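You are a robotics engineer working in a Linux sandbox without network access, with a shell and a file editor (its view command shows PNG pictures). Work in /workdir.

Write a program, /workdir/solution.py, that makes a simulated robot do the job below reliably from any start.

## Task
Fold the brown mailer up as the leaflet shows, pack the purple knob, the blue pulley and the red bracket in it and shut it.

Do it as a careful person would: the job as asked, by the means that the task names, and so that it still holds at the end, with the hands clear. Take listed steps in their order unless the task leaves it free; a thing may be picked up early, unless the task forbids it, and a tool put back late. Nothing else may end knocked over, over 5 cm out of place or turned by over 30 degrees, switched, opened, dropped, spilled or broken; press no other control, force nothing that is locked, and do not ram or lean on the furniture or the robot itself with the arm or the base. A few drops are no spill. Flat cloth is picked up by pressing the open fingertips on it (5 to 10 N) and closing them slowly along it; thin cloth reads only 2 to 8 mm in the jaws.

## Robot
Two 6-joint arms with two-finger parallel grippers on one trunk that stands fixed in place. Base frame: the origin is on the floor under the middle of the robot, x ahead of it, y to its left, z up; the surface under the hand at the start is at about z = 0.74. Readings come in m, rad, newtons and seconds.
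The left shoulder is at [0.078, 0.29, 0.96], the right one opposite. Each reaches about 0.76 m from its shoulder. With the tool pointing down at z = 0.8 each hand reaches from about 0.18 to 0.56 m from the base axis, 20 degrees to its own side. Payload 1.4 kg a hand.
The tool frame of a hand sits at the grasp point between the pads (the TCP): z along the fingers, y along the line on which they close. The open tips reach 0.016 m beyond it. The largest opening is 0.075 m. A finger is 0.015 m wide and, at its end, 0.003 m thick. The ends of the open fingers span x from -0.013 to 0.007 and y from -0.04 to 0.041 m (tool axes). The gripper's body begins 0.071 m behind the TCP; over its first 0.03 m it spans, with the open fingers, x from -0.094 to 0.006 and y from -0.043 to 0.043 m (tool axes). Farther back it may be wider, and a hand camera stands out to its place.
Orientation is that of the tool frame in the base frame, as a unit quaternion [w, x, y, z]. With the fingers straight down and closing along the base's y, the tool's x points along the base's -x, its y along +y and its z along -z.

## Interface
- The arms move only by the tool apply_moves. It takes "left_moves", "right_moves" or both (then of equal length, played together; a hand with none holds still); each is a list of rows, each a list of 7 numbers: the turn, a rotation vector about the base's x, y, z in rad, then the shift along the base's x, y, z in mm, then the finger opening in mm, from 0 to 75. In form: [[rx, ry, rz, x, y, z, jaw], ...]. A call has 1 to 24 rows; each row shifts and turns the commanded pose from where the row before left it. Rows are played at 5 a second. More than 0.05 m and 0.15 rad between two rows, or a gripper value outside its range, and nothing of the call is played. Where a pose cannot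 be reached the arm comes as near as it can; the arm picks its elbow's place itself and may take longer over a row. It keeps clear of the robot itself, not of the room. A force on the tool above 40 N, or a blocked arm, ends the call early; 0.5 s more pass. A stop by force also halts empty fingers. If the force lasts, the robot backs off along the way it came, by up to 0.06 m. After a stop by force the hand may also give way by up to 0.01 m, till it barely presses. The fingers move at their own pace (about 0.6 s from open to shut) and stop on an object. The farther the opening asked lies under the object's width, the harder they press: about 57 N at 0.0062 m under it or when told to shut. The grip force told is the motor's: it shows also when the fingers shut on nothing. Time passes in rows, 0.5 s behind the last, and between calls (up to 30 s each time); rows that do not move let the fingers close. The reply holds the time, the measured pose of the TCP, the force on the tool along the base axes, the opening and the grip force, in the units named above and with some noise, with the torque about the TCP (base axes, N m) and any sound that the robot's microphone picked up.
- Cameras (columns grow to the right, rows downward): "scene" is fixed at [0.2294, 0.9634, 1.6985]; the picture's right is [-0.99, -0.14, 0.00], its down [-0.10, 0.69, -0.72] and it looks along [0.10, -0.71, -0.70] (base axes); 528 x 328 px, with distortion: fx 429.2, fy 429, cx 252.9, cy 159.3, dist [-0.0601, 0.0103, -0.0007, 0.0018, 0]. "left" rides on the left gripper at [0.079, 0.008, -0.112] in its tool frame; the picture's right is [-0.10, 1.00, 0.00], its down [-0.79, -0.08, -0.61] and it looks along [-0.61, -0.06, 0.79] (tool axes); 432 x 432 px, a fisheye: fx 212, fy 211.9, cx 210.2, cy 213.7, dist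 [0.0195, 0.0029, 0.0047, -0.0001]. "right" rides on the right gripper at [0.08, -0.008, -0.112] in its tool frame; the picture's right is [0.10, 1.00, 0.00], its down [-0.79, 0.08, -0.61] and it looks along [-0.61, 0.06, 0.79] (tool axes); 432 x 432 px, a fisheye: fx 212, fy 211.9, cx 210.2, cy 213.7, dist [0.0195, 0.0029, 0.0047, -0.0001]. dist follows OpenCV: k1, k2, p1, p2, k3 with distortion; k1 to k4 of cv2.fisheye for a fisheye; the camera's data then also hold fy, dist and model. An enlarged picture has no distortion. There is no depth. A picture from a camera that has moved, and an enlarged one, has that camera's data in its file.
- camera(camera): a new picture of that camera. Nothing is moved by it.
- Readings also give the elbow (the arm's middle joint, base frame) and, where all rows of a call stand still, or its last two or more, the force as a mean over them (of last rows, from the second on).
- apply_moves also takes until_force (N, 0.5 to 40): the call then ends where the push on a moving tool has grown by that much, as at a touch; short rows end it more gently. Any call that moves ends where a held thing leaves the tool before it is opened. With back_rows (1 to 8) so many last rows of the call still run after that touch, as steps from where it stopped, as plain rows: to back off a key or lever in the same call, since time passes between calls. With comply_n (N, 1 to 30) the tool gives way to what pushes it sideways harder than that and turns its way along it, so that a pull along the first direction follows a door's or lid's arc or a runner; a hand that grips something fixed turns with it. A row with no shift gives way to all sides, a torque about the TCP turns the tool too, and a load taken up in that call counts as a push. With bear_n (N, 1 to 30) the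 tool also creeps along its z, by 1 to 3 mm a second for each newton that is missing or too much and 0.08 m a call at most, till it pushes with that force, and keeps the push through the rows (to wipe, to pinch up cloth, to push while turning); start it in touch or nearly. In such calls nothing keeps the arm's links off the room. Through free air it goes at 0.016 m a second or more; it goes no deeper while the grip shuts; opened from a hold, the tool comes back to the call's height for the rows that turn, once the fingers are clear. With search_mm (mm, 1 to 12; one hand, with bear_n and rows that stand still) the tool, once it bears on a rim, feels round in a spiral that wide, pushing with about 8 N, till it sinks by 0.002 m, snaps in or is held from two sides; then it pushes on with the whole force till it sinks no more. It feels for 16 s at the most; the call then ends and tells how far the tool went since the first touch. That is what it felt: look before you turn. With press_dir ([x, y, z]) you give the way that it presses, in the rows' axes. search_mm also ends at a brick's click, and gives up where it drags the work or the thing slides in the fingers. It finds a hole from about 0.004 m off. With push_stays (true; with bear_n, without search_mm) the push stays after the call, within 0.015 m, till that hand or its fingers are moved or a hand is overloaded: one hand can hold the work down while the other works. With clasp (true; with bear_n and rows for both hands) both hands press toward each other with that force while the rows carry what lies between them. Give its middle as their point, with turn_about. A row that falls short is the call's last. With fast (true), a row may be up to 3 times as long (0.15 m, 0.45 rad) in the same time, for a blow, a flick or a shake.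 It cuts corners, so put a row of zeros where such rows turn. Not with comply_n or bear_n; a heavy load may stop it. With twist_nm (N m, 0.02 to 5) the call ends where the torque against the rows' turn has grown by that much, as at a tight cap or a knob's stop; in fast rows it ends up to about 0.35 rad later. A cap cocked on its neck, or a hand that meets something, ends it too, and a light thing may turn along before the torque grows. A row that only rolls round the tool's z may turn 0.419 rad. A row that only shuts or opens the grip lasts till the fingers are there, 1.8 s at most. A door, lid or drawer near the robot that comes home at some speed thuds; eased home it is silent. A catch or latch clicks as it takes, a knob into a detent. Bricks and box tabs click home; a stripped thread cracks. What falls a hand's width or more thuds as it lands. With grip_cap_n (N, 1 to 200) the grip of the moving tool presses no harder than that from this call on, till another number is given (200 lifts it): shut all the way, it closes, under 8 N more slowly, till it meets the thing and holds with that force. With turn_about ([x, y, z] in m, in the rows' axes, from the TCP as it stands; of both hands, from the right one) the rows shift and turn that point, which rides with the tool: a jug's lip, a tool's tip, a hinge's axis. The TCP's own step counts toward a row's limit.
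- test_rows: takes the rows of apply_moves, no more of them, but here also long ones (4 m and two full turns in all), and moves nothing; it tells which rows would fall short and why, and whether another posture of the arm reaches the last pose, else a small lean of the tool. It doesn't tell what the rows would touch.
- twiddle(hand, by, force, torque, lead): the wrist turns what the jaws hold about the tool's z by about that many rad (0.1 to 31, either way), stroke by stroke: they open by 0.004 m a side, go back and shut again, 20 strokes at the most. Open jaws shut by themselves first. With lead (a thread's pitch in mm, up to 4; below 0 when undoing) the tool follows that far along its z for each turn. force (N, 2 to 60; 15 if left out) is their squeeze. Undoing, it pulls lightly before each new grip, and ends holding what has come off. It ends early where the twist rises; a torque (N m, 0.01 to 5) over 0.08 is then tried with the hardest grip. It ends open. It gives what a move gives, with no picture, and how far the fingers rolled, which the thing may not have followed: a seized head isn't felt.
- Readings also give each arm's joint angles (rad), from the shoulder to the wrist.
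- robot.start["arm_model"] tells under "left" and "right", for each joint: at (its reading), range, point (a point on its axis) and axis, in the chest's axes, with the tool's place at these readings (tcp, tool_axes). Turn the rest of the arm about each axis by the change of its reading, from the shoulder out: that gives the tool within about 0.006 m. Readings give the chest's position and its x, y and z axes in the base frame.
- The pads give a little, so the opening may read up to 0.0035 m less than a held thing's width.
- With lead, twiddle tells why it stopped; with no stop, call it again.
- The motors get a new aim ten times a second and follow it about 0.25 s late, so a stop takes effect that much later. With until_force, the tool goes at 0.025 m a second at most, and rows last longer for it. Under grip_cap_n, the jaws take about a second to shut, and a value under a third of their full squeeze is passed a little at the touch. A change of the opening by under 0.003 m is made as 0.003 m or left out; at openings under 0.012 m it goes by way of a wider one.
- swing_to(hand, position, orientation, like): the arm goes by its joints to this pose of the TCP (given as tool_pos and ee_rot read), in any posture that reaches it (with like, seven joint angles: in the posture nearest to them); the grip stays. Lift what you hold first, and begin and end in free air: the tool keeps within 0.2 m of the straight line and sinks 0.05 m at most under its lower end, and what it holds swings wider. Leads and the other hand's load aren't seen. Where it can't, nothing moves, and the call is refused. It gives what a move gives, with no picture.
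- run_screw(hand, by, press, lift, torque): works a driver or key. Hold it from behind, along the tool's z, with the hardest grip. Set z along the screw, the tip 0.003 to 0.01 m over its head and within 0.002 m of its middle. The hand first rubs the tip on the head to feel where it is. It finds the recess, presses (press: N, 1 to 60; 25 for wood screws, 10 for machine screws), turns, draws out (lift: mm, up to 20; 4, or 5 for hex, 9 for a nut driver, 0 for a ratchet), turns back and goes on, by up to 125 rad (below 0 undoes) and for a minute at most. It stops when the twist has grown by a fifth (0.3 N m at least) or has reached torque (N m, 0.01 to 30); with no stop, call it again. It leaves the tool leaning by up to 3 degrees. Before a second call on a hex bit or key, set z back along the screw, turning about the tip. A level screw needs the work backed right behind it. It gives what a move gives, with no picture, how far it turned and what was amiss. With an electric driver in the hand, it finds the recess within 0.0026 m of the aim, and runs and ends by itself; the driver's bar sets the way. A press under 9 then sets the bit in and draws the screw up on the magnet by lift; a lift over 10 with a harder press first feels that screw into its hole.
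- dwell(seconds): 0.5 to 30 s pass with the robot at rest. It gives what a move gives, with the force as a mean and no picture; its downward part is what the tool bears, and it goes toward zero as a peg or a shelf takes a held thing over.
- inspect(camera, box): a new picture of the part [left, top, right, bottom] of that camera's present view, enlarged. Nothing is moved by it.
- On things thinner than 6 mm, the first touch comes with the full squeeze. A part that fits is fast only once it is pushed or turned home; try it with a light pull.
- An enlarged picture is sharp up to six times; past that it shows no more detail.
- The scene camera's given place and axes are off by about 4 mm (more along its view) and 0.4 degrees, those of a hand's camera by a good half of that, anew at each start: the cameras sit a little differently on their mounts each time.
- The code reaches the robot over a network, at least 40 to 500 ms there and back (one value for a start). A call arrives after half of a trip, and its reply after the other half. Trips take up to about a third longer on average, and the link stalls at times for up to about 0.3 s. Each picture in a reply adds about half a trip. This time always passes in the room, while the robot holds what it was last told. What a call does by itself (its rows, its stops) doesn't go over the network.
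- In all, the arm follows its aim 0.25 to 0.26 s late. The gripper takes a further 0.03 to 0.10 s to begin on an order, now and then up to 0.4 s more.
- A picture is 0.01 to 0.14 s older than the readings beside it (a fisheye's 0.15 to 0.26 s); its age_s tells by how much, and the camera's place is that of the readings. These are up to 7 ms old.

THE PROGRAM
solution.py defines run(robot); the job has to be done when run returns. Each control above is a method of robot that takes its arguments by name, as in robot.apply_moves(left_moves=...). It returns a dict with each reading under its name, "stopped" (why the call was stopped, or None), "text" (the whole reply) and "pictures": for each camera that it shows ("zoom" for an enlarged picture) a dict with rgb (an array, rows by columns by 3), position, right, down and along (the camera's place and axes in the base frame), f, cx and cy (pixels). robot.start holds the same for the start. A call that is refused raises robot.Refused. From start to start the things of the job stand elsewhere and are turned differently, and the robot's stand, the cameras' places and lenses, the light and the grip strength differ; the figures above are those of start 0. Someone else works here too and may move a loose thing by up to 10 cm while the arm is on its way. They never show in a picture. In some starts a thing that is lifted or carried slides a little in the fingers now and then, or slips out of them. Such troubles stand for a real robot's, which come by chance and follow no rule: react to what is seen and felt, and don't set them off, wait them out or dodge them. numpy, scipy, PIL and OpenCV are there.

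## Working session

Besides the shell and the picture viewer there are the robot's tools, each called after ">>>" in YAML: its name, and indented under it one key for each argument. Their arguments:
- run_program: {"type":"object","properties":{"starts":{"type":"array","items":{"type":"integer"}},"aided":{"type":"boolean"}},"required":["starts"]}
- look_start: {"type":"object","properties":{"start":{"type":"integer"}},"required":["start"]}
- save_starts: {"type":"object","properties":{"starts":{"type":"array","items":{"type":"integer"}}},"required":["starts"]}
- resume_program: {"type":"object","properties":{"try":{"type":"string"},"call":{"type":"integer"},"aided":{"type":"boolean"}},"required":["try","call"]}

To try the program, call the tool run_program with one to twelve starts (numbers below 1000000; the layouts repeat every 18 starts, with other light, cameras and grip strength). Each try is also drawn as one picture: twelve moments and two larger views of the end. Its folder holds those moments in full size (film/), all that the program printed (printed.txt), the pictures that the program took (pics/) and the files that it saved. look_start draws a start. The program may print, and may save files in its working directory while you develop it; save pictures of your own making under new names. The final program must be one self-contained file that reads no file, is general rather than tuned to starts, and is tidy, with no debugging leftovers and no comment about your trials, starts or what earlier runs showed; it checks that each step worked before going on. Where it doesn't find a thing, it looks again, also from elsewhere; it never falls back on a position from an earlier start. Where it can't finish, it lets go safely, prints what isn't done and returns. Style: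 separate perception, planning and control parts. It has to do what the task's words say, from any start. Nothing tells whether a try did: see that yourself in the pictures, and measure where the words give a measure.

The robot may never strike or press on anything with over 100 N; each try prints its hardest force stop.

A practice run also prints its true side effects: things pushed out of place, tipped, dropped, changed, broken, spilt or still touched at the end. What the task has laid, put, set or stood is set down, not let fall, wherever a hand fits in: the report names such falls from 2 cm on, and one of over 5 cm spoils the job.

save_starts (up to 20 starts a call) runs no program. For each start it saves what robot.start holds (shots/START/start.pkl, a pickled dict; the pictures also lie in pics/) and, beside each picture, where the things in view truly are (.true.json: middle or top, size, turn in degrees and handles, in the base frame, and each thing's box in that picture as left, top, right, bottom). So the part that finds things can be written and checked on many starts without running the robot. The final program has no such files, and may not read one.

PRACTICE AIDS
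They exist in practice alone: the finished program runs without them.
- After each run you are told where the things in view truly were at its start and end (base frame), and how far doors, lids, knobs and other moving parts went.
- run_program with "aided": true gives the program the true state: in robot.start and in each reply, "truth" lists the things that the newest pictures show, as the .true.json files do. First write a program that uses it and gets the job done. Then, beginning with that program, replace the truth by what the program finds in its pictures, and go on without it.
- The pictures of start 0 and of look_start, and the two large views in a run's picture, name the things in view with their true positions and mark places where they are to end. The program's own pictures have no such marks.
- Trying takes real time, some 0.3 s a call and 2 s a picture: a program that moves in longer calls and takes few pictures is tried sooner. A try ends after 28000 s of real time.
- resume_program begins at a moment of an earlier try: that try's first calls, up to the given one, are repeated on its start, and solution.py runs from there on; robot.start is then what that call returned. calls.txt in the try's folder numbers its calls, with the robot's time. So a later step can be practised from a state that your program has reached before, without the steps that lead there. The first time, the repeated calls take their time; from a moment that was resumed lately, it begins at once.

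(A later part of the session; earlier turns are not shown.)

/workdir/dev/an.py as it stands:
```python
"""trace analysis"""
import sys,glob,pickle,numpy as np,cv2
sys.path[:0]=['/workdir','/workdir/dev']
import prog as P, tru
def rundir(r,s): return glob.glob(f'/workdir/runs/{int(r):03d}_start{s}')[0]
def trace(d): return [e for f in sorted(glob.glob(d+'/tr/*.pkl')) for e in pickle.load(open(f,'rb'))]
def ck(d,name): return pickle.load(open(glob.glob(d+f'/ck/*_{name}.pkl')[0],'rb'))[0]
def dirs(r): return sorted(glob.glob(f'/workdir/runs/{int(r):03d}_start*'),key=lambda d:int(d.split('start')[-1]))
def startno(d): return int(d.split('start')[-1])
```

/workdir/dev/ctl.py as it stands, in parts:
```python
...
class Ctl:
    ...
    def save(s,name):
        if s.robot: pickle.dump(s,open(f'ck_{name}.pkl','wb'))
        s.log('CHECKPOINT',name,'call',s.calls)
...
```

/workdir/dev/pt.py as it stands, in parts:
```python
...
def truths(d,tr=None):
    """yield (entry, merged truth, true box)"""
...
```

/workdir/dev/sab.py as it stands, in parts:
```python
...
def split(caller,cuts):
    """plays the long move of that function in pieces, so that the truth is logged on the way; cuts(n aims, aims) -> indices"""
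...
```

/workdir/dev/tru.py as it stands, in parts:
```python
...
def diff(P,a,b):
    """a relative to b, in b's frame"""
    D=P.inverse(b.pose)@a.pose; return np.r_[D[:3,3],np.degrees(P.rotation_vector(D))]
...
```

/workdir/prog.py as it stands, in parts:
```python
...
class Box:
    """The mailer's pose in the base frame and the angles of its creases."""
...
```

>>> resume_program:
  try: "093_start498475"
  call: 96
  aided: true

```text
start 498475: the program ran to its end; ended at 111 s after 3 calls; force stops 1, the hardest at 40 N; side effects: mailer lid is still touched; picture: runs/096_start498475/film.png
truly, at the start (base frame, m): brown mailer middle [0.35, -0.034, 0.741], turned -103.0 degrees; purple knob middle [0.526, 0.186, 0.75], turned -100.0 degrees; brown mailer inside top [0.354, -0.035, 0.743], turned -103.0 degrees; blue pulley middle [0.433, -0.296, 0.75], turned -69.0 degrees; red bracket middle [0.284, -0.303, 0.75], turned 160.0 degrees; brown mailer left front ear middle [0.291, 0.106, 0.741], turned to -0.0 degrees (shut 90.0, open 0.0); spool pinion middle [0.426, -0.396, 0.774], turned -90.0 degrees; brown mailer left outer wall middle [0.379, 0.09, 0.741], turned to 0.0 degrees (shut 90.0, open 0.0); crank middle [0.356, -0.41, 0.766], turned 90.0 degrees; brown mailer left wall top middle [0.387, 0.122, 0.741], turned to 0.0 degrees (shut 90.0, open 0.0); brown mailer left inner wall middle [0.394, 0.153, 0.741], turned to 0.0 degrees (shut 90.0, open 0.0); brown mailer right inner wall middle [0.306, -0.22, 0.741], turned to 0.0 degrees (shut 90.0, open 0.0); brown mailer front wall middle [0.262, -0.013, 0.741], turned to 0.0 degrees (shut 90.0, open 0.0); brown mailer right wall top middle [0.314, -0.189, 0.741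], turned to 0.0 degrees (shut 90.0, open 0.0); brown mailer right back ear middle [0.409, -0.173, 0.741], turned to 0.0 degrees (shut 90.0, open 0.0); crank gear middle [0.426, -0.466, 0.783], turned -90.0 degrees
truly, at the end (base frame, m): brown mailer middle [0.351, -0.034, 0.742], turned -103.0 degrees; purple knob middle [0.582, 0.18, 0.75], turned -99.0 degrees; brown mailer inside top [0.355, -0.035, 0.743], turned -103.0 degrees; blue pulley middle [0.501, -0.383, 0.75], turned -147.0 degrees; brown mailer right lid wing middle [0.503, -0.178, 0.753], turned to 31.5 degrees (shut 90.0, open 0.0); brown mailer lid middle [0.526, -0.075, 0.741], turned to 0.0 degrees (shut 90.0, open 0.0); brown mailer back wall middle [0.439, -0.055, 0.742], turned to -0.0 degrees (shut 90.0, open 0.0); brown mailer left lid wing middle [0.552, 0.03, 0.742], turned to 0.1 degrees (shut 90.0, open 0.0); brown mailer right back ear middle [0.41, -0.174, 0.742], turned to 0.0 degrees (shut 90.0, open 0.0); brown mailer tuck flap middle [0.609, -0.094, 0.742], turned to 0.0 degrees (shut 90.0, open 0.0); brown mailer left back ear middle [0.466, 0.065, 0.742], turned to 0.0 degrees (shut 90.0, open 0.0); brown mailer right outer wall middle [0.322, -0.158, 0.742], turned to 0.0 degrees (shut 90.0, open 0.0); brown mailer right wall top middle [0.315, -0.19, 0.742], turned to -0.0 degrees (shut 90.0, open 0.0); brown mailer left outer wall middle [0.38, 0.09, 0.742], turned to 0.0 degrees (shut 90.0, open 0.0); brown mailer right inner wall middle [0.307, -0.221, 0.742], turned to -0.0 degrees (shut 90.0, open 0.0); spool pinion middle [0.426, -0.396, 0.774], turned -90.0 degrees
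truly, parts that move: brown mailer left front ear turns from 90 (shut) to 0 (open) degrees: -0 at the start, -0 to -0 on the way, -0 at the end; brown mailer left outer wall turns from 90 (shut) to 0 (open) degrees: 0 at the start, 0 to 0 on the way, 0 at the end; brown mailer left wall top turns from 90 (shut) to 0 (open) degrees: 0 at the start, 0 to 0 on the way, 0 at the end; brown mailer left inner wall turns from 90 (shut) to 0 (open) degrees: 0 at the start, 0 to 0 on the way, 0 at the end; brown mailer right inner wall turns from 90 (shut) to 0 (open) degrees: 0 at the start, 0 to 0 on the way, -0 at the end; brown mailer front wall turns from 90 (shut) to 0 (open) degrees: 0 at the start, 0 to 0 on the way, 0 at the end; brown mailer right wall top turns from 90 (shut) to 0 (open) degrees: 0 at the start, 0 to 0 on the way, -0 at the end; brown mailer right back ear turns from 90 (shut) to 0 (open) degrees: 0 at the start, 0 to 0 on the way, 0 at the end
_tool_pos: [0.4916, -0.2034, 0.7694]
right_ee_rot: [0.186, 0.119, 0.876, 0.428]
right_wrist_force: [-0.3, -0.5, -0.5]
right_moment: [-0.04, 0.02, 0.01]
right_grip_width: 0.0495
right_grip_force: 0.2
right_joint angles: [-0.093, 0.824, 0.0, 1.93, -0.178, 0.733, 0.436]
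right_elbow: [0.273, -0.3199, 1.14]
left joints allow a turn about the tool's z of: [2.793, -1.396]
right joints allow a turn about the tool's z of: [1.571, -2.618]
chest position: [-0.0001, -0.0001, 0.9602]
chest axes: [[1.0, 0.0, 0.0], [0.0, 1.0, 0.0], [0.0, 0.0, 1.0]]
stops so far: 1, the hardest at 40 N
stopped in row 17 (right hand): the force on the tool passed its limit at 40 N (the readings are from after the stop); the commanded pose is now the measured one
{'name': 'brown mailer', 'centre': [0.351, -0.034, 0.742], 'size': [0.196, 0.123, 0.003], 'yaw': -103.0, 'tilt': 0, 'foot_top_z': [0.74, 0.743]}
{'name': 'blue pulley', 'centre': [0.501, -0.383, 0.75], 'size': [0.042, 0.042, 0.02], 'yaw': -147.0, 'tilt': 0, 'foot_top_z': [0.74, 0.759]}
{'name': 'red bracket', 'centre': [0.284, -0.344, 0.75], 'size': [0.044, 0.044, 0.02], 'yaw': 173.0, 'tilt': 0, 'foot_top_z': [0.74, 0.76]}
{'name': 'brown mailer right lid wing', 'centre': [0.503, -0.178, 0.753], 'handles': [[0.512, -0.197, 0.763]], 'moves': 'turns', 'axis': [-0.97, 0.23, 0.0], 'pivot': [0.504, -0.159, 0.741], 'now': 31.5, 'shut_open': [90.0, 0.0]}
{'name': 'brown mailer left lid wing', 'centre': [0.552, 0.03, 0.742], 'handles': [[0.569, 0.046, 0.742]], 'moves': 'turns', 'axis': [0.97, -0.23, 0.0], 'pivot': [0.544, 0.01, 0.741], 'now': 0.1, 'shut_open': [90.0, 0.0]}
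{'name': 'brown mailer', 'centre': [0.351, -0.034, 0.742], 'size': [0.196, 0.123, 0.003], 'yaw': -103.0, 'tilt': 0, 'foot_top_z': [0.74, 0.743]}
{'name': 'blue pulley', 'centre': [0.501, -0.383, 0.75], 'size': [0.042, 0.042, 0.02], 'yaw': -147.0, 'tilt': 0, 'foot_top_z': [0.74, 0.759]}
{'name': 'brown mailer right lid wing', 'centre': [0.503, -0.178, 0.753], 'handles': [[0.512, -0.197, 0.763]], 'moves': 'turns', 'axis': [-0.97, 0.23, 0.0], 'pivot': [0.504, -0.159, 0.741], 'now': 31.5, 'shut_open': [90.0, 0.0]}
{'name': 'brown mailer left lid wing', 'centre': [0.552, 0.03, 0.742], 'handles': [[0.569, 0.046, 0.742]], 'moves': 'turns', 'axis': [0.97, -0.23, 0.0], 'pivot': [0.544, 0.01, 0.741], 'now': 0.1, 'shut_open': [90.0, 0.0]}
{'name': 'spool pinion', 'centre': [0.426, -0.396, 0.774], 'size': [0.027, 0.027, 0.061], 'yaw': -90.0, 'tilt': 0, 'foot_top_z': [0.744, 0.805]}
```

```bash
cd /workdir && cp dev/validated_091.py solution.py && head -24 runs/096_start498475/printed.txt | cut -c1-700; cat > dev/three.py <<'E'
from PIL import Image
import glob,sys
fs=sorted(glob.glob(f'/workdir/runs/{sys.argv[1]}*/pics/*.png'))[-3:]
ims=[Image.open(f).convert('RGB') for f in fs]
ims=[i.resize((i.width*3//2,i.height*3//2),Image.LANCZOS) for i in ims]
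W=sum(i.width for i in ims);H=max(i.height for i in ims)
o=Image.new('RGB',(W,H));x=0
for i in ims:o.paste(i,(x,0));x+=i.width
o.save('/workdir/view/a.png');print(fs)
E
python3 dev/three.py 096
```

```text
t: 110.2
left_tool_pos: [0.5101, -0.0454, 0.7605]
left_ee_rot: [0.156, -0.02, 0.97, -0.186]
left_wrist_force: [-0.4, 0.0, 0.7]
left_moment: [-0.06, -0.04, -0.02]
left_grip_width: 0.0
left_grip_force: 44.0
left_joint angles: [0.571, 1.098, 0.0, 1.096, 0.473, 1.44, 0.642]
left_elbow: [0.2751, 0.1618, 1.08]
right_tool_pos: [0.4916, -0.2034, 0.7694]
right_ee_rot: [0.186, 0.119, 0.876, 0.428]
right_wrist_force: [-0.3, -0.5, -0.5]
right_moment: [-0.04, 0.02, 0.01]
right_grip_width: 0.0495
right_grip_force: 0.2
right_joint angles: [-0.093, 0.824, 0.0, 1.93, -0.178, 0.733, 0.436]
right_elbow: [0.273, -0.3199, 1.14]
left joints allow a turn about the tool's z of: [2.793, -1.396]
right joints allow a turn about the tool's z of: [1.571, -2.618]
chest position: [-0.0001, -0.0001, 0.9602]
chest axes: [[1.0, 0.0, 0.0], [0.0, 1.0, 0.0], [0.0, 0.0, 1.0]]
stops so far: 1, the hardest at 40 N
stopped in row 17 (right hand): the force on the tool passed its limit at 40 N (the readings are from after the stop); the commanded pose is now the measured one
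{'name': 'brown mailer', 'centre': [0.351, -0.034, 0.742], 'size': [0.196, 0.123, 0.003], 'yaw': -103.0, 'tilt': 0, 'foot_top_z': [0.74, 0.743]}
['/workdir/runs/096_start498475/pics/115_scene.png', '/workdir/runs/096_start498475/pics/116_left.png', '/workdir/runs/096_start498475/pics/117_right.png']
```

View /workdir/view/a.png

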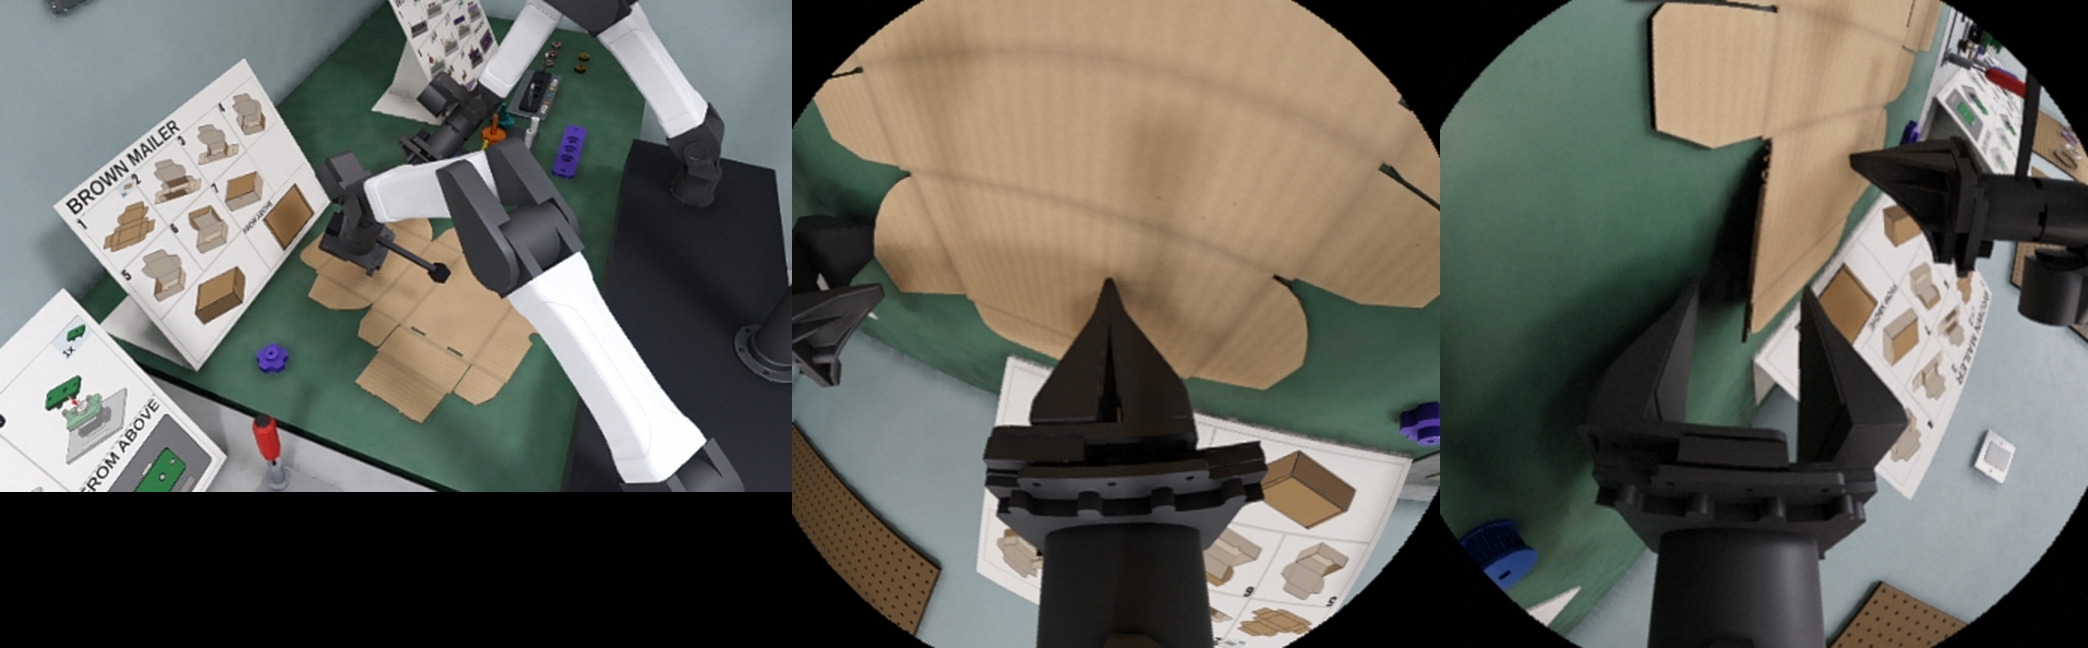

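```bash
cd /workdir && for n in $(seq 76 94); do c=$(ls -d runs/$(printf %03d $n)_* 2>/dev/null | wc -l); t=$(ls -d runs/$(printf %03d $n)_*/tr 2>/dev/null | wc -l); echo -n "$n:$c/$t "; done; echo; cat > dev/air97.py <<'E'
import sys,glob,numpy as np
sys.path.insert(0,'/workdir/dev')
import pt,an,tru; P=an.P
for n in sys.argv[1:]:
    for d in sorted(glob.glob(f'/workdir/runs/{int(n):03d}_*')):
        if not glob.glob(d+'/tr/*'): continue
        out=[];last=None
        try:
            for e,m,tb in pt.truths(d):
                if e['kind'] not in('move','look') or tb is None: continue
                bel=P.Box(*e['box'])
                if e['kind']=='look' and e['tag'].startswith(('fold_front','fork_front')):
                    lead=[k for k,h in e['hands'].items() if h['hold']=='wing']
                    w='wing' if lead==['left'] else 'wing_r'
                    if e['tag'].startswith('fold_front'):
                        out.append(f"{lead[0][0].upper() if lead else '?'} guess[{tru.fmt(tru.diff(P,tb,P.Box(*e['guess'])))}] w{tb[w]:.0f} B{tb['back']:.0f} L{tb['lid']:.0f}")
                    out.append(f"fit[{tru.fmt(tru.diff(P,tb,bel))}] {e['fit'][0]}/{e['fit'][1]:.2f}")
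        except Exception as x: out.append(repr(x))
        if out: print(d.split('/')[-1],int(d.split('start')[-1])%18,' '.join(out))
E
python3 dev/air97.py 76 77 78 79 80 81 82 83 84 87 88 89 90 94 2>&1 | cut -c1-200
```

```text
76:12/12 77:1/1 78:1/0 79:1/0 80:1/0 81:12/12 82:1/0 83:12/12 84:12/12 85:12/12 86:12/0 87:12/0 88:12/12 89:1/1 90:1/1 91:12/0 92:6/6 93:12/0 94:2/2 
076_start237782 2 R guess[51,-7,0,-6,2,-20] w-9 B73 L-1 fit[29,-12,3,1,0,-4] 103/0.80 fit[28,-10,4,0,-1,-3] 81/0.72
076_start281749 13 L guess[22,-10,-1,4,2,15] w-7 B73 L-1 fit[-2,5,-2,0,-1,1] 119/0.76 fit[-1,3,-4,0,0,0] 112/0.81
076_start334011 3 R guess[34,4,3,-4,1,-17] w-9 B72 L-1 fit[15,-11,-1,-1,-2,-2] 84/0.76 fit[8,-11,1,0,-1,0] 79/0.78
076_start352130 14 R guess[15,17,-2,-4,2,-14] w-6 B73 L-1 fit[-6,0,-2,0,-1,0] 90/0.77 fit[-9,2,-1,0,-1,0] 75/0.74
076_start357327 9 L guess[29,-12,-4,6,1,19] w-12 B72 L-1 fit[3,2,-2,0,-1,0] 131/0.85 fit[-1,1,-2,0,-1,-1] 99/0.80
076_start438927 15 R guess[35,17,10,-2,1,-13] w-5 B72 L-1 fit[15,-2,1,0,-2,0] 138/0.99 fit[12,-2,3,0,-1,1] 131/0.96
076_start461440 10 R guess[31,17,-11,-9,3,-24] w-17 B74 L-1 fit[2,9,-6,-2,1,-9] 93/0.62 fit[-8,0,-2,0,-1,-1] 114/0.72
076_start495030 12 R guess[20,23,-4,-6,2,-18] w-11 B73 L-1 fit[-7,10,-2,-1,-1,-3] 108/0.79 fit[-12,8,-1,0,-1,0] 86/0.75
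076_start518722 16 L guess[26,-10,0,5,3,19] w-11 B74 L-1 fit[0,4,0,0,-1,2] 108/0.74 fit[0,5,2,0,0,-1] 99/0.82
076_start548295 15 R guess[39,24,13,-3,1,-13] w-5 B72 L-1 fit[17,1,3,0,-2,0] 125/0.96 fit[13,1,3,-1,-1,0] 130/0.98
076_start64049 5 R guess[22,13,3,-3,1,-14] w-5 B72 L-1 fit[0,-4,0,0,-1,0] 117/0.81 fit[0,-2,0,0,-1,0] 104/0.81
076_start889613 17 L guess[35,-8,-2,6,4,20] w-12 B76 L-1 fit[8,6,-3,1,-1,3] 146/0.83 fit[4,8,-3,0,0,0] 134/0.77
083_start200 2 R guess[30,6,-4,-6,3,-20] w-12 B74 L-1 fit[8,-6,-5,-1,-3,-2] 100/0.78 fit[-6,-5,-2,0,0,0] 73/0.74
083_start201 3 R guess[36,4,3,-3,2,-15] w-6 B73 L-1 fit[15,-8,3,0,-1,-1] 140/0.84 fit[19,-8,2,0,-2,0] 107/0.74
083_start203 5 R guess[33,16,0,-6,1,-18] w-10 B72 L-1 fit[11,-1,-2,0,-2,-1] 75/0.70 fit[5,1,1,1,0,0] 85/0.73
083_start205 7 L guess[35,-11,1,5,2,18] w-10 B73 L-1 fit[7,5,-2,0,-1,2] 116/0.78 fit[12,5,-2,0,-1,0] 113/0.77
083_start206 8 R guess[24,25,0,-5,2,-17] w-9 B73 L-1 fit[-7,10,0,0,-1,-1] 112/0.84 fit[-10,10,0,0,-1,0] 74/0.73
083_start207 9 L guess[43,-19,-4,8,0,22] w-15 B71 L-1 fit[8,-7,0,0,-1,1] 115/0.75 fit[2,-7,1,0,-1,-1] 96/0.77
083_start210 12 R guess[36,3,-1,-5,2,-18] w-10 B73 L-1 fit[13,-6,0,0,-1,-2] 119/0.85 fit[8,-7,2,0,0,0] 84/0.75
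083_start213 15 R guess[29,21,7,-1,2,-14] w-5 B73 L-1 fit[2,1,4,0,-1,-1] 85/0.96 fit[2,0,4,0,-1,-1] 30/0.91 R guess[35,31,20,4,1,-16] w-4 B74 L-1 fit[-17,5,8,0,2,1] 50/0.91 fit[-2,1,3,0,-1,-1] 75/0.95
083_start215 17 L guess[22,-3,-5,6,3,22] w-14 B74 L-1 fit[-5,16,-5,0,-2,2] 137/0.87 fit[-9,17,-5,0,-1,0] 117/0.81
083_start400620 12 R guess[27,3,1,-5,2,-17] w-9 B73 L-1 fit[5,-9,0,-1,-1,-2] 105/0.80 fit[5,-9,0,0,-1,0] 81/0.72
083_start536523 15 R guess[43,18,8,-1,1,-14] w-5 B73 L-1 fit[17,1,6,-1,-1,-2] 68/0.97 fit[11,0,4,0,0,0] 76/0.97
083_start986244 6 R guess[23,9,0,-4,3,-16] w-8 B74 L-1 fit[0,-8,-2,0,0,-1] 91/0.76 fit[7,-7,-3,0,-2,0] 68/0.69
084_start200 2 R guess[33,8,-6,-7,3,-22] w-14 B74 L-1 fit[5,-4,-5,0,-2,-2] 97/0.81 fit[-5,-5,-2,0,-1,0] 87/0.78
084_start201 3 R guess[37,6,4,-3,2,-14] w-6 B73 L-1 fit[14,-8,3,0,-1,-1] 131/0.80 fit[13,-6,3,0,-1,0] 133/0.84
084_start202 4 R guess[39,26,-5,-7,2,-19] w-12 B73 L-1 fit[4,15,0,-1,0,-2] 111/0.79 fit[1,15,3,0,-1,0] 95/0.77
084_start206 8 R guess[21,26,0,-5,2,-16] w-9 B73 L-1 fit[-6,9,0,0,-1,-1] 115/0.86 fit[-12,12,1,0,0,0] 82/0.72
084_start207 9 L guess[46,-20,-10,9,0,23] w-17 B71 L-1 fit[12,-8,-2,1,-2,2] 121/0.81 fit[5,-7,1,0,0,-1] 93/0.78
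084_start209 11 L guess[29,-2,-3,6,3,18] w-11 B74 L-1 fit[3,14,-3,0,-1,1] 120/0.79 fit[0,12,0,0,-1,-1] 111/0.74
084_start213 15 R guess[28,16,6,-3,3,-14] w-5 B74 L-1 fit[4,-1,1,0,-1,0] 89/0.98 fit[4,-1,1,0,-1,-1] 33/0.97 R guess[35,21,12,-1,1,-15] w-5 B73 L-2 fit[-1,-1,3,-1,0,-1] 59/0.98 fit[2,2,-1,0,-1,0] 97/0
084_start215 17 L guess[21,-2,-6,6,2,21] w-13 B73 L-1 fit[-5,16,-6,0,-2,2] 132/0.84 fit[-10,17,-5,0,-1,-1] 111/0.79
084_start281749 13 L guess[20,-9,-1,4,1,14] w-6 B72 L-1 fit[-2,5,-3,0,-1,0] 119/0.74 fit[9,5,-6,0,-2,-1] 97/0.79
084_start438927 15 R guess[35,16,9,-2,2,-14] w-6 B73 L-1 fit[13,-3,0,0,-1,0] 149/0.98 fit[12,1,0,0,-1,0] 141/0.92
084_start495030 12 R guess[19,26,9,-4,1,-14] w-6 B72 L-1 fit[-10,6,-1,0,-1,0] 118/0.83 fit[-11,8,0,0,-1,0] 84/0.76
084_start536523 15 R guess[40,16,11,-2,2,-14] w-5 B74 L-1 fit[16,-3,4,-1,-1,-2] 77/0.96 fit[17,-3,3,-1,-1,-2] 35/0.97 R guess[46,25,20,4,1,-16] w-4 B74 L-1 fit[46,25,20,4,1,-16] 39/0.93 R guess[47,25,
088_start301 13 L guess[37,5,0,4,0,21] w-10 B71 L-1 fit[17,20,-2,0,-1,3] 91/0.68 fit[13,19,-1,0,0,2] 83/0.69
088_start302 14 R guess[25,25,0,-4,2,-14] w-6 B73 L-1 fit[-2,9,2,0,-1,0] 116/0.79 fit[-8,12,4,1,1,0] 101/0.72
088_start304 16 L guess[18,-16,0,4,2,17] w-9 B74 L-1 fit[-9,1,-1,0,-1,1] 117/0.75 fit[-11,0,0,0,-1,0] 111/0.81
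088_start305 17 L guess[26,-20,-7,7,3,23] w-15 B75 L-1 fit[-9,-2,-4,0,-2,2] 127/0.84 fit[-12,-1,-3,0,-1,0] 124/0.85
088_start306 0 L guess[20,-8,-1,6,2,16] w-9 B73 L-1 fit[-4,9,-2,1,-1,0] 119/0.79 fit[-3,8,-2,0,-1,-1] 97/0.76
088_start308 2 R guess[33,10,-6,-7,0,-19] w-13 B72 L-1 fit[21,-5,-13,-4,-2,-11] 70/0.65 fit[-1,-6,-1,0,-2,0] 89/0.72
088_start309 3 R guess[21,-1,0,-4,4,-15] w-6 B74 L-1 fit[5,-12,-1,-1,-1,0] 107/0.85 fit[5,-10,0,0,-2,0] 85/0.75
088_start310 4 R guess[13,24,-13,-9,3,-24] w-17 B74 L-1 fit[-16,1,-9,-1,-1,-3] 93/0.76 R guess[6,-4,-29,-18,3,-22] w-18 B75 L-1 fit[-16,5,-10,-2,-2,-3] 88/0.80 fit[-28,3,-3,0,0,-1] 95/0.79
088_start311 5 R guess[31,17,2,-5,1,-20] w-9 B72 L-1 fit[4,1,-1,0,0,-4] 105/0.76 fit[1,3,0,1,0,-3] 98/0.80
088_start312 6 R guess[33,17,-1,-5,2,-17] w-9 B73 L-1 fit[21,2,-5,-2,-3,-4] 79/0.77 fit[14,2,-3,0,-2,0] 72/0.70 R guess[23,-16,-21,-16,2,-14] w-10 B74 L-1 fit[13,0,-5,-1,-2,-2] 80/0.82 fit[2,2,2,0,0,0
094_start498475 1 R guess[35,9,-6,-7,3,-17] w-10 B74 L-1 fit[7,4,1,0,-1,-1] 110/0.76 fit[3,3,2,0,-1,0] 102/0.75
094_start795244 4 R guess[27,20,-6,-7,2,-23] w-16 B73 L-1 fit[9,1,-13,-4,-2,-9] 69/0.64 fit[-9,1,-4,0,-1,-1] 67/0.68
```

```bash
cd /workdir && sed -n 1,215p src/3_perception.py
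```

```text
# ======================================================================================
# Perception
# ======================================================================================

CARD_COLOUR = np.array([1.22, 1.0, 0.73])
PART_SHADES = ((0.45, (16, 24)), (0.3, (28, 40)), (0.17, (120, 140)))  # least saturation and brightness: in shadow, light and sheen
PLAINLY_MORE = 8
HALF_HIDDEN, ONE_SIGHTING, SEVERAL_SIGHTINGS = 0.08, 0.25, 0.85  # the support that a part needs from the pictures


def ramp(values, zero, one):
    return np.clip((values - zero) / (one - zero), 0, 1)


def given_pose(data):
    """A camera's pose as the picture's data state it."""
    axes = np.stack([data["right"], data["down"], data["along"]], 1)
    return make_pose(nearest_rotation(axes), 1000 * np.array(data["position"]))


def grey_gains(data):
    """The gains that make the grey wrist, at the foot of a hand camera's picture, come out grey."""
    rows, columns = data["rgb"].shape[:2]
    wrist = data["rgb"][int(0.81 * rows):int(0.98 * rows), int(0.43 * columns):int(0.57 * columns)].mean((0, 1)) + 1
    return np.clip(wrist[1] / wrist, 0.75, 1.33)


def balanced(rgb, gains):
    """Takes the camera's colour cast out, roughly by these gains and finely by the card in view; glare stays as it is."""
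    rough, value = np.float32(rgb * gains), rgb.max(2)
    hue, saturation, _ = cv2.split(cv2.cvtColor(rough, cv2.COLOR_RGB2HSV))
    card = rough[(np.abs(hue - 33) < 10) & (saturation > 0.2) & (value > 90) & (value < 245)]
    if len(card) > 1500:
        gains = gains * np.clip(CARD_COLOUR / np.median(card / card[:, 1:2], 0), 0.88, 1.13)
    return np.float32(rgb * (1 + (gains - 1) * ramp(value, 252, 235)[..., None]))


class Picture:
    """One camera picture with its lens, its pose and what its colours show."""

    def __init__(self, data, pose=None, gains=1.0):
        self.pose = given_pose(data) if pose is None else pose
        self.focal = np.array([data["f"], data["fy"]])
        self.centre = np.array([data["cx"], data["cy"]])
        self.distortion = np.array(data["dist"], float)
        self.fisheye = data["model"] == "fisheye"
        self.rgb = balanced(cv2.GaussianBlur(data["rgb"].astype(np.float32), (0, 0), 0.7), gains)
        hue, self.saturation, self.value = cv2.split(cv2.cvtColor(self.rgb, cv2.COLOR_RGB2HSV))
        self.hue = hue / 2
        glaring_card = self.coloured(10, 33, 0.13) * ramp(self.value, 240, 252)
        self.card = np.maximum(self.coloured(7, 26, 0.24) * ramp(self.value, 28, 40), glaring_card)
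        self.mat = self.coloured(38, 92, 0.14) * ramp(self.value, 18, 28)
        pale = ramp(self.saturation, 0.22, 0.17) * ramp(self.value, 115, 135) * (1 - glaring_card)
        self.background = np.maximum(self.mat, pale)
        self.evidence = cv2.resize(self.card - self.background, None, fx=0.25, fy=0.25, interpolation=cv2.INTER_AREA)

    def coloured(self, low, high, saturation):
        away = np.abs((self.hue - (low + high) / 2 + 90) % 180 - 90) - (high - low) / 2
        return ramp(away, 2, -2) * ramp(self.saturation, saturation - 0.03, saturation + 0.03)

    def _pixels(self, seen):
        k = self.distortion
        if self.fisheye:
            radius = np.maximum(np.hypot(seen[..., 0], seen[..., 1]), 1e-9)
            angle = np.arctan2(radius, seen[..., 2])
            square = np.minimum(angle, 1.5) ** 2
            bent = angle * (1 + square * (k[0] + square * (k[1] + square * (k[2] + square * k[3]))))
            return seen[..., :2] * (bent / radius)[..., None] * self.focal + self.centre
        x, y = np.moveaxis(seen[..., :2] / np.maximum(seen[..., 2:], 1e-6), -1, 0)
        square = x * x + y * y
        gain = 1 + square * (k[0] + square * (k[1] + square * k[4]))
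        bent = [x * gain + 2 * k[2] * x * y + k[3] * (square + 2 * x * x),
                y * gain + 2 * k[3] * x * y + k[2] * (square + 2 * y * y)]
        return np.stack(bent, -1) * self.focal + self.centre

    def project(self, points):
        return self._pixels(transform(inverse(self.pose), points))

    def on_plane(self, pixel, height):
        """The point at this height that a pixel shows, or None if the pixel looks above it."""
        plain = guess = (np.asarray(pixel, float) - self.centre) / self.focal
        for _ in range(6):
            angle = max(np.linalg.norm(guess), 1e-9)
            ray = np.r_[guess * np.sin(angle) / angle, np.cos(angle)] if self.fisheye else np.r_[guess, 1]
            guess = guess + plain - (self._pixels(ray) - self.centre) / self.focal
        ray = self.pose[:3, :3] @ ray
        return self.pose[:3, 3] + ray * (height - self.pose[2, 3]) / ray[2] if ray[2] < -0.1 else None

    @staticmethod
    def sample(image, pixels):
        return cv2.remap(image, pixels.astype(np.float32), None, cv2.INTER_LINEAR, borderMode=cv2.BORDER_CONSTANT)

    def cover(self, loops, scale=1.0):
        """The mask of the pixels that these polygons cover."""
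        mask = np.zeros([int(round(size * scale)) for size in self.hue.shape], np.uint8)
        pixels = np.clip((self.project(np.concatenate(loops)) + 0.5) * scale - 0.5, -2000, 2000)
        for polygon in np.split(np.int32(pixels * 8), np.cumsum([len(loop) for loop in loops])[:-1]):
            cv2.fillPoly(mask, [polygon], 1, shift=3)
        return mask

    def blobs(self, part, expected=None):
        """The convex hulls of the patches that have a part's colour and lie on the mat, on card or where it is expected."""
        def on_ground(hull):
            rim = np.linspace(hull, np.roll(hull, 1, 0), 4).reshape(-1, 2)
            return self.sample(ground, (rim + 5 * unit(rim - rim.mean(0)))[None]).mean() > 0.4

        def in_place(hull):
            return expected is not None and cv2.pointPolygonTest(hull, self.project(expected).tolist(), True) > -3

        ground = np.maximum(self.mat, self.card)
        shades = [self.coloured(*part.hues, saturation) * ramp(self.value, *values) for saturation, values in PART_SHADES]
        mask = cv2.erode(np.uint8(np.max(shades, 0) > 0.5), cv2.getStructuringElement(cv2.MORPH_CROSS, (3, 3)))
        contours, _ = cv2.findContours(mask, cv2.RETR_EXTERNAL, cv2.CHAIN_APPROX_SIMPLE)
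        hulls = [cv2.convexHull(contour).reshape(-1, 2).astype(np.float32) for contour in contours]
        return [hull for hull in hulls if cv2.contourArea(hull) > 15 and (on_ground(hull) or in_place(hull))]


class Outline:
    """Points along the edges of the mailer's panels, for matching it with pictures."""

    def __init__(self, spacing=7, loop_spacing=30):
        points, normals, owners, self.loops = [], [], [], {}
        for index, (name, panel) in enumerate(PANELS.items()):
            loop = []
            for start, end in zip(panel.outline, np.roll(panel.outline, -1, 0)):
                length, along = np.linalg.norm(end - start), unit(end - start)
                loop += list(np.linspace(start, end, int(length / loop_spacing) + 2)[:-1])
                count = int(round((length - 3) / spacing)) if length > 8 else 0
                for distance in 1.5 + (length - 3) * (np.arange(count) + 0.5) / max(count, 1):
                    points.append([*(start + along * distance), CARD / 2])
                    normals.append([along[1], -along[0], 0])
                    owners.append(index)
            self.loops[name] = np.c_[loop, np.full(len(loop), CARD / 2)]
        self.points, self.normals, self.owners = np.array(points), np.array(normals), np.array(owners)

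    def polygons(self, box):
        return [transform(box.panel(name), loop) for name, loop in self.loops.items()]

    def edges(self, box):
        """The points, their outward directions and their panels' normals in the base frame."""
        frames = np.array([box.panel(name) for name in PANELS])[self.owners]
        turned = [np.einsum("nij,nj->ni", frames[:, :3, :3], local) for local in (self.points, self.normals)]
        return turned[0] + frames[:, :3, 3], turned[1], frames[:, :3, 2]


OUTLINE = Outline()

# Spreads of a box's pose: shifts along, then turns about the base's x, y and z.
ON_TABLE = (12, 12, 1, 0.6, 0.6, 5)
SLIGHTLY_RAISED = (15, 15, 5, 3, 4, 6)
IN_THE_AIR = (20, 20, 15, 8, 8, 8)
UNCALIBRATED = (80, 80, 60, 10, 10, 15)

Sighting = namedtuple("Sighting", "box hits agreement")


def match_edges(picture, box, reach):
    """Looks across the box's silhouette for the border between card and background.

    Returns the points' indices, their places, the pixels found, the directions of search and
    for how many other points the picture plainly shows no border.
    """
    points, outward, faces = OUTLINE.edges(box)
    pixels = picture.project(points)
    along = unit(picture.project(points + np.cross(faces, outward)) - pixels)
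    across = np.stack([along[:, 1], -along[:, 0]], 1)
    across *= np.sign(np.sum(across * (picture.project(points + outward) - pixels), 1))[:, None]
    outer_face = np.sign(np.sum(across * (picture.project(points + faces) - pixels), 1))
    points = points + faces * outer_face[:, None] * CARD / 2
    pixels = picture.project(points)

    def strip(image, offsets, chosen=slice(None)):
        return picture.sample(image, pixels[chosen, None] + across[chosen, None] * offsets[None, :, None])

    in_view = np.all((pixels > 4) & (pixels < np.array(picture.hue.shape[::-1]) - 5), 1)
    rim = np.flatnonzero(in_view & ~strip(picture.cover(OUTLINE.polygons(box)), np.array([2.5, 4.5, 7])).any(1))
    if not len(rim):
        return rim, points[rim], pixels[rim], across[rim], 0
    margin = 16
    offsets = np.arange(-2 * reach - margin, 2 * reach + margin + 1) / 2
    card, background, rgb = (strip(image, offsets, rim) for image in (picture.card, picture.background, picture.rgb))

    def window(profile, first, last):
        return np.stack([profile[:, margin + k:profile.shape[1] - margin + k] for k in range(first, last + 1)])

    contrast = np.linalg.norm(window(rgb, 2, 2)[0] - window(rgb, -2, -2)[0], axis=-1)
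    inside = (window(card, -16, -3).max(0) > 0.6) & (window(background, -9, -4).mean(0) < 0.35)
    outside = window(background, 4, 9).mean(0) > 0.55
    offsets = offsets[margin:-margin]
    merit = contrast * inside * outside * np.exp(-0.5 * (offsets / reach) ** 2)
    best, rows = np.clip(merit.argmax(1), 1, len(offsets) - 2), np.arange(len(rim))
    before, peak, after = (contrast[rows, best + k] for k in (-1, 0, 1))
    offset = offsets[best] + 0.5 * np.clip(0.5 * (before - after) / np.minimum(before - 2 * peak + after, -1e-6), -1, 1)
    hit = merit[rows, best] > 6
    plain = np.maximum(card.mean(1), background.mean(1)) > 0.85
    chosen = rim[hit]
    return chosen, points[chosen], pixels[chosen] + across[chosen] * offset[hit, None], across[chosen], np.sum(plain & ~hit)


def fit_box(pictures, guess, pose_spread=ON_TABLE, fold_spreads=None, reaches=(24, 16, 11, 7, 5, 3, 3)):
    """Fits the box's pose and the named creases to its silhouettes, starting from a guess."""
    fold_spreads = fold_spreads or {}
    spreads = np.r_[pose_spread, list(fold_spreads.values())]
    moves = {crease: np.array([crease in lineage(name) for name in PANELS]) for crease in fold_spreads}
    change, box, hits, misses = np.zeros(len(spreads)), guess, 0, 0
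    for reach in reaches:
        rows, errors, misses = [np.zeros((0, len(spreads)))], [np.zeros(0)], 0
        for picture in pictures:
            chosen, points, found, across, missed = match_edges(picture, box, reach)
            pixels = picture.project(points)
            slope = np.stack([np.sum(across * (picture.project(points + step) - pixels), 1) for step in np.eye(3)], 1)
            columns = [slope, np.radians(np.cross(points - box.pose[:3, 3], slope))]
            for crease, moved in moves.items():
                frame, panel = box.panel(crease), PANELS[crease]
                swing = np.cross(frame[:3, :3] @ panel.axis, points - transform(frame, panel.hinge))
```

```bash
cd /workdir && sed -n 215,262p src/3_perception.py; cat dev/tru.py | head -60; cat dev/an.py | head -40; nproc
```

```text
                swing = np.cross(frame[:3, :3] @ panel.axis, points - transform(frame, panel.hinge))
                columns.append(np.radians(np.sum(swing * slope, 1) * moved[OUTLINE.owners[chosen]])[:, None])
            rows.append(np.hstack(columns))
            errors.append(np.sum(across * (found - pixels), 1))
            misses += missed
        rows, errors, step = np.vstack(rows), np.concatenate(errors), np.zeros(len(spreads))
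        noise = 1.5 + 0.5 * reach
        for round_ in range(4):
            weights = 1 / (1 + ((errors - rows @ step) / ((0.25 if round_ else 1) * reach)) ** 2) / noise ** 2
            step = np.linalg.solve(rows.T @ (rows * weights[:, None]) + np.diag(spreads ** -2.0),
                                   rows.T @ (weights * errors) - change / spreads ** 2)
        change = change + step
        pose = make_pose(rotation(np.radians(step[3:6])) @ box.pose[:3, :3], box.pose[:3, 3] + step[:3])
        box = Box(pose, {**box.folds, **{crease: box[crease] + angle for crease, angle in zip(moves, step[6:])}})
        hits = np.sum(np.abs(errors - rows @ step) < 2)
        misses += len(errors) - hits
    return Sighting(box, int(hits), hits / max(hits + misses, 1))


def card_score(pictures, polygons):
    """How much more card than background these polygons cover, in blocks of 4 by 4 pixels."""
    return sum(float(np.sum(picture.evidence * picture.cover(polygons, 0.25))) for picture in pictures)


def search_box(pictures, guess, spans, steps):
    """Tries a grid of shifts and turns on the table; returns the box that covers the most card."""
    polygons = OUTLINE.polygons(guess)
    grids = [np.arange(-(span // step), span // step + 1) * step for span, step in zip(spans, steps)]
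    motions = [shift(x, y) @ turn_about(guess.pose[:3, 3], (0, 0, 1), yaw) for x, y, yaw in itertools.product(*grids)]
    best = max(motions, key=lambda motion: card_score(pictures, [transform(motion, loop) for loop in polygons]))
    return guess.placed(best @ guess.pose)


def convincing(sighting, hits=45):
    return sighting.hits >= hits and sighting.agreement >= 0.62


def merit_of(sighting):
    return sighting.hits * sighting.agreement


def scan_folds(pictures, box, creases):
    """Swings one crease after another through its range, and keeps the angles that plainly cover more card."""
    def score(option):
        return card_score(pictures, OUTLINE.polygons(option))

    for _ in range(3):
        before = box
"""truth helpers for the new program"""
import numpy as np, cv2, sys
from scipy.optimize import least_squares
np.set_printoptions(precision=1,suppress=True,linewidth=200)
NAMES={'front':'front wall','back':'back wall','lid':'lid','tuck':'tuck flap'}; PIV={'front':(-61.5,0),'back':(61.5,0),'lid':(119,0),'tuck':(238.6,0)}
for n,w,s in (('','left',1),('_r','right',-1)):
    NAMES.update({'back_ear'+n:w+' back ear','front_ear'+n:w+' front ear','outer'+n:w+' outer wall','top'+n:w+' wall top','inner'+n:w+' inner wall','wing'+n:w+' lid wing'})
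    PIV.update({'back_ear'+n:(91,95*s),'front_ear'+n:(-91.3,95*s),'outer'+n:(0,98.3*s),'top'+n:(0,156.4*s),'inner'+n:(0,163*s),'wing'+n:(177,87*s)})
def flat_box(P,t): return P.on_table(1000*t['centre'][0],1000*t['centre'][1],(t['yaw']+180)%180-90)
def true_box(P,truth,fresh):
    T={k:truth['brown mailer '+v] for k,v in NAMES.items() if 'brown mailer '+v in fresh}
    A={k:truth['brown mailer '+v]['now'] for k,v in NAMES.items() if 'brown mailer '+v in truth}; free=[k for k in ('front','back','lid') if k not in T]
    m=truth['brown mailer']; B0=flat_box(P,m)
    def un(x): return P.Box(B0@P.make_pose(P.rotation(x[3:6]/200),x[:3]),{**A,**{k:A.get(k,0)+x[6+i] for i,k in enumerate(free)}})
    def res(x):
        b=un(x); r=[P.transform(b.pose,[0,0,1.4])-1000*np.array(m['centre'])] if 'brown mailer' in fresh else []
        for k,t in T.items():
            F=b.panel(k); r.append(P.transform(F,[*PIV[k],1.4])-1000*np.array(t['pivot'])); r.append(60*(F[:3,:3]@P.PANELS[k].axis-t['axis']))
        return np.r_[np.ravel(r),x[6:]*0.02,x[:6]*0.002]
    return un(least_squares(res,np.zeros(6+len(free)),method='lm' if len(T)>2 else 'trf').x)
def diff(P,a,b):
    """a relative to b, in b's frame"""
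    D=P.inverse(b.pose)@a.pose; return np.r_[D[:3,3],np.degrees(P.rotation_vector(D))]
def fmt(v): return ','.join(f'{x:.0f}' for x in v).replace('-0','0')
def overlay(P,pic,boxes,scale=1.5,text='',cols=((0,255,255),(255,0,255),(255,255,0))):
    im=cv2.resize((255*(pic.rgb[:,:,::-1]/255)**0.8).astype(np.uint8),None,fx=scale,fy=scale,interpolation=cv2.INTER_CUBIC)
    for b,c in zip(boxes,cols):
        for L in P.OUTLINE.polygons(b): cv2.polylines(im,[np.clip(((pic.project(L)+.5)*scale-.5)*8,-1e5,1e5).astype(np.int32)],True,c,1,cv2.LINE_AA,3)
    im=im[::-1,::-1].copy() if pic.fisheye else im
    cv2.putText(im,text,(4,16),0,0.55,(0,255,0),1,cv2.LINE_AA); return im
def sheet(ims,cols,path='/workdir/view/a.png'):
    h,w=max(i.shape[0] for i in ims),max(i.shape[1] for i in ims); ims=[np.pad(i,((0,h-i.shape[0]),(0,w-i.shape[1]),(0,0))) for i in ims]
    while len(ims)%cols: ims.append(ims[0]*0)
    cv2.imwrite(path,np.vstack([np.hstack(ims[i:i+cols]) for i in range(0,len(ims),cols)]))
def start_truth(s):
    import json
    return {t['name']:t for c in ['scene','left','right'] for t in json.load(open(f'/workdir/shots/{s}/pics/000_{c}.true.json'))['things']}
"""trace analysis"""
import sys,glob,pickle,numpy as np,cv2
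sys.path[:0]=['/workdir','/workdir/dev']
import prog as P, tru
def rundir(r,s): return glob.glob(f'/workdir/runs/{int(r):03d}_start{s}')[0]
def trace(d): return [e for f in sorted(glob.glob(d+'/tr/*.pkl')) for e in pickle.load(open(f,'rb'))]
def ck(d,name): return pickle.load(open(glob.glob(d+f'/ck/*_{name}.pkl')[0],'rb'))[0]
def dirs(r): return sorted(glob.glob(f'/workdir/runs/{int(r):03d}_start*'),key=lambda d:int(d.split('start')[-1]))
def startno(d): return int(d.split('start')[-1])
2
```

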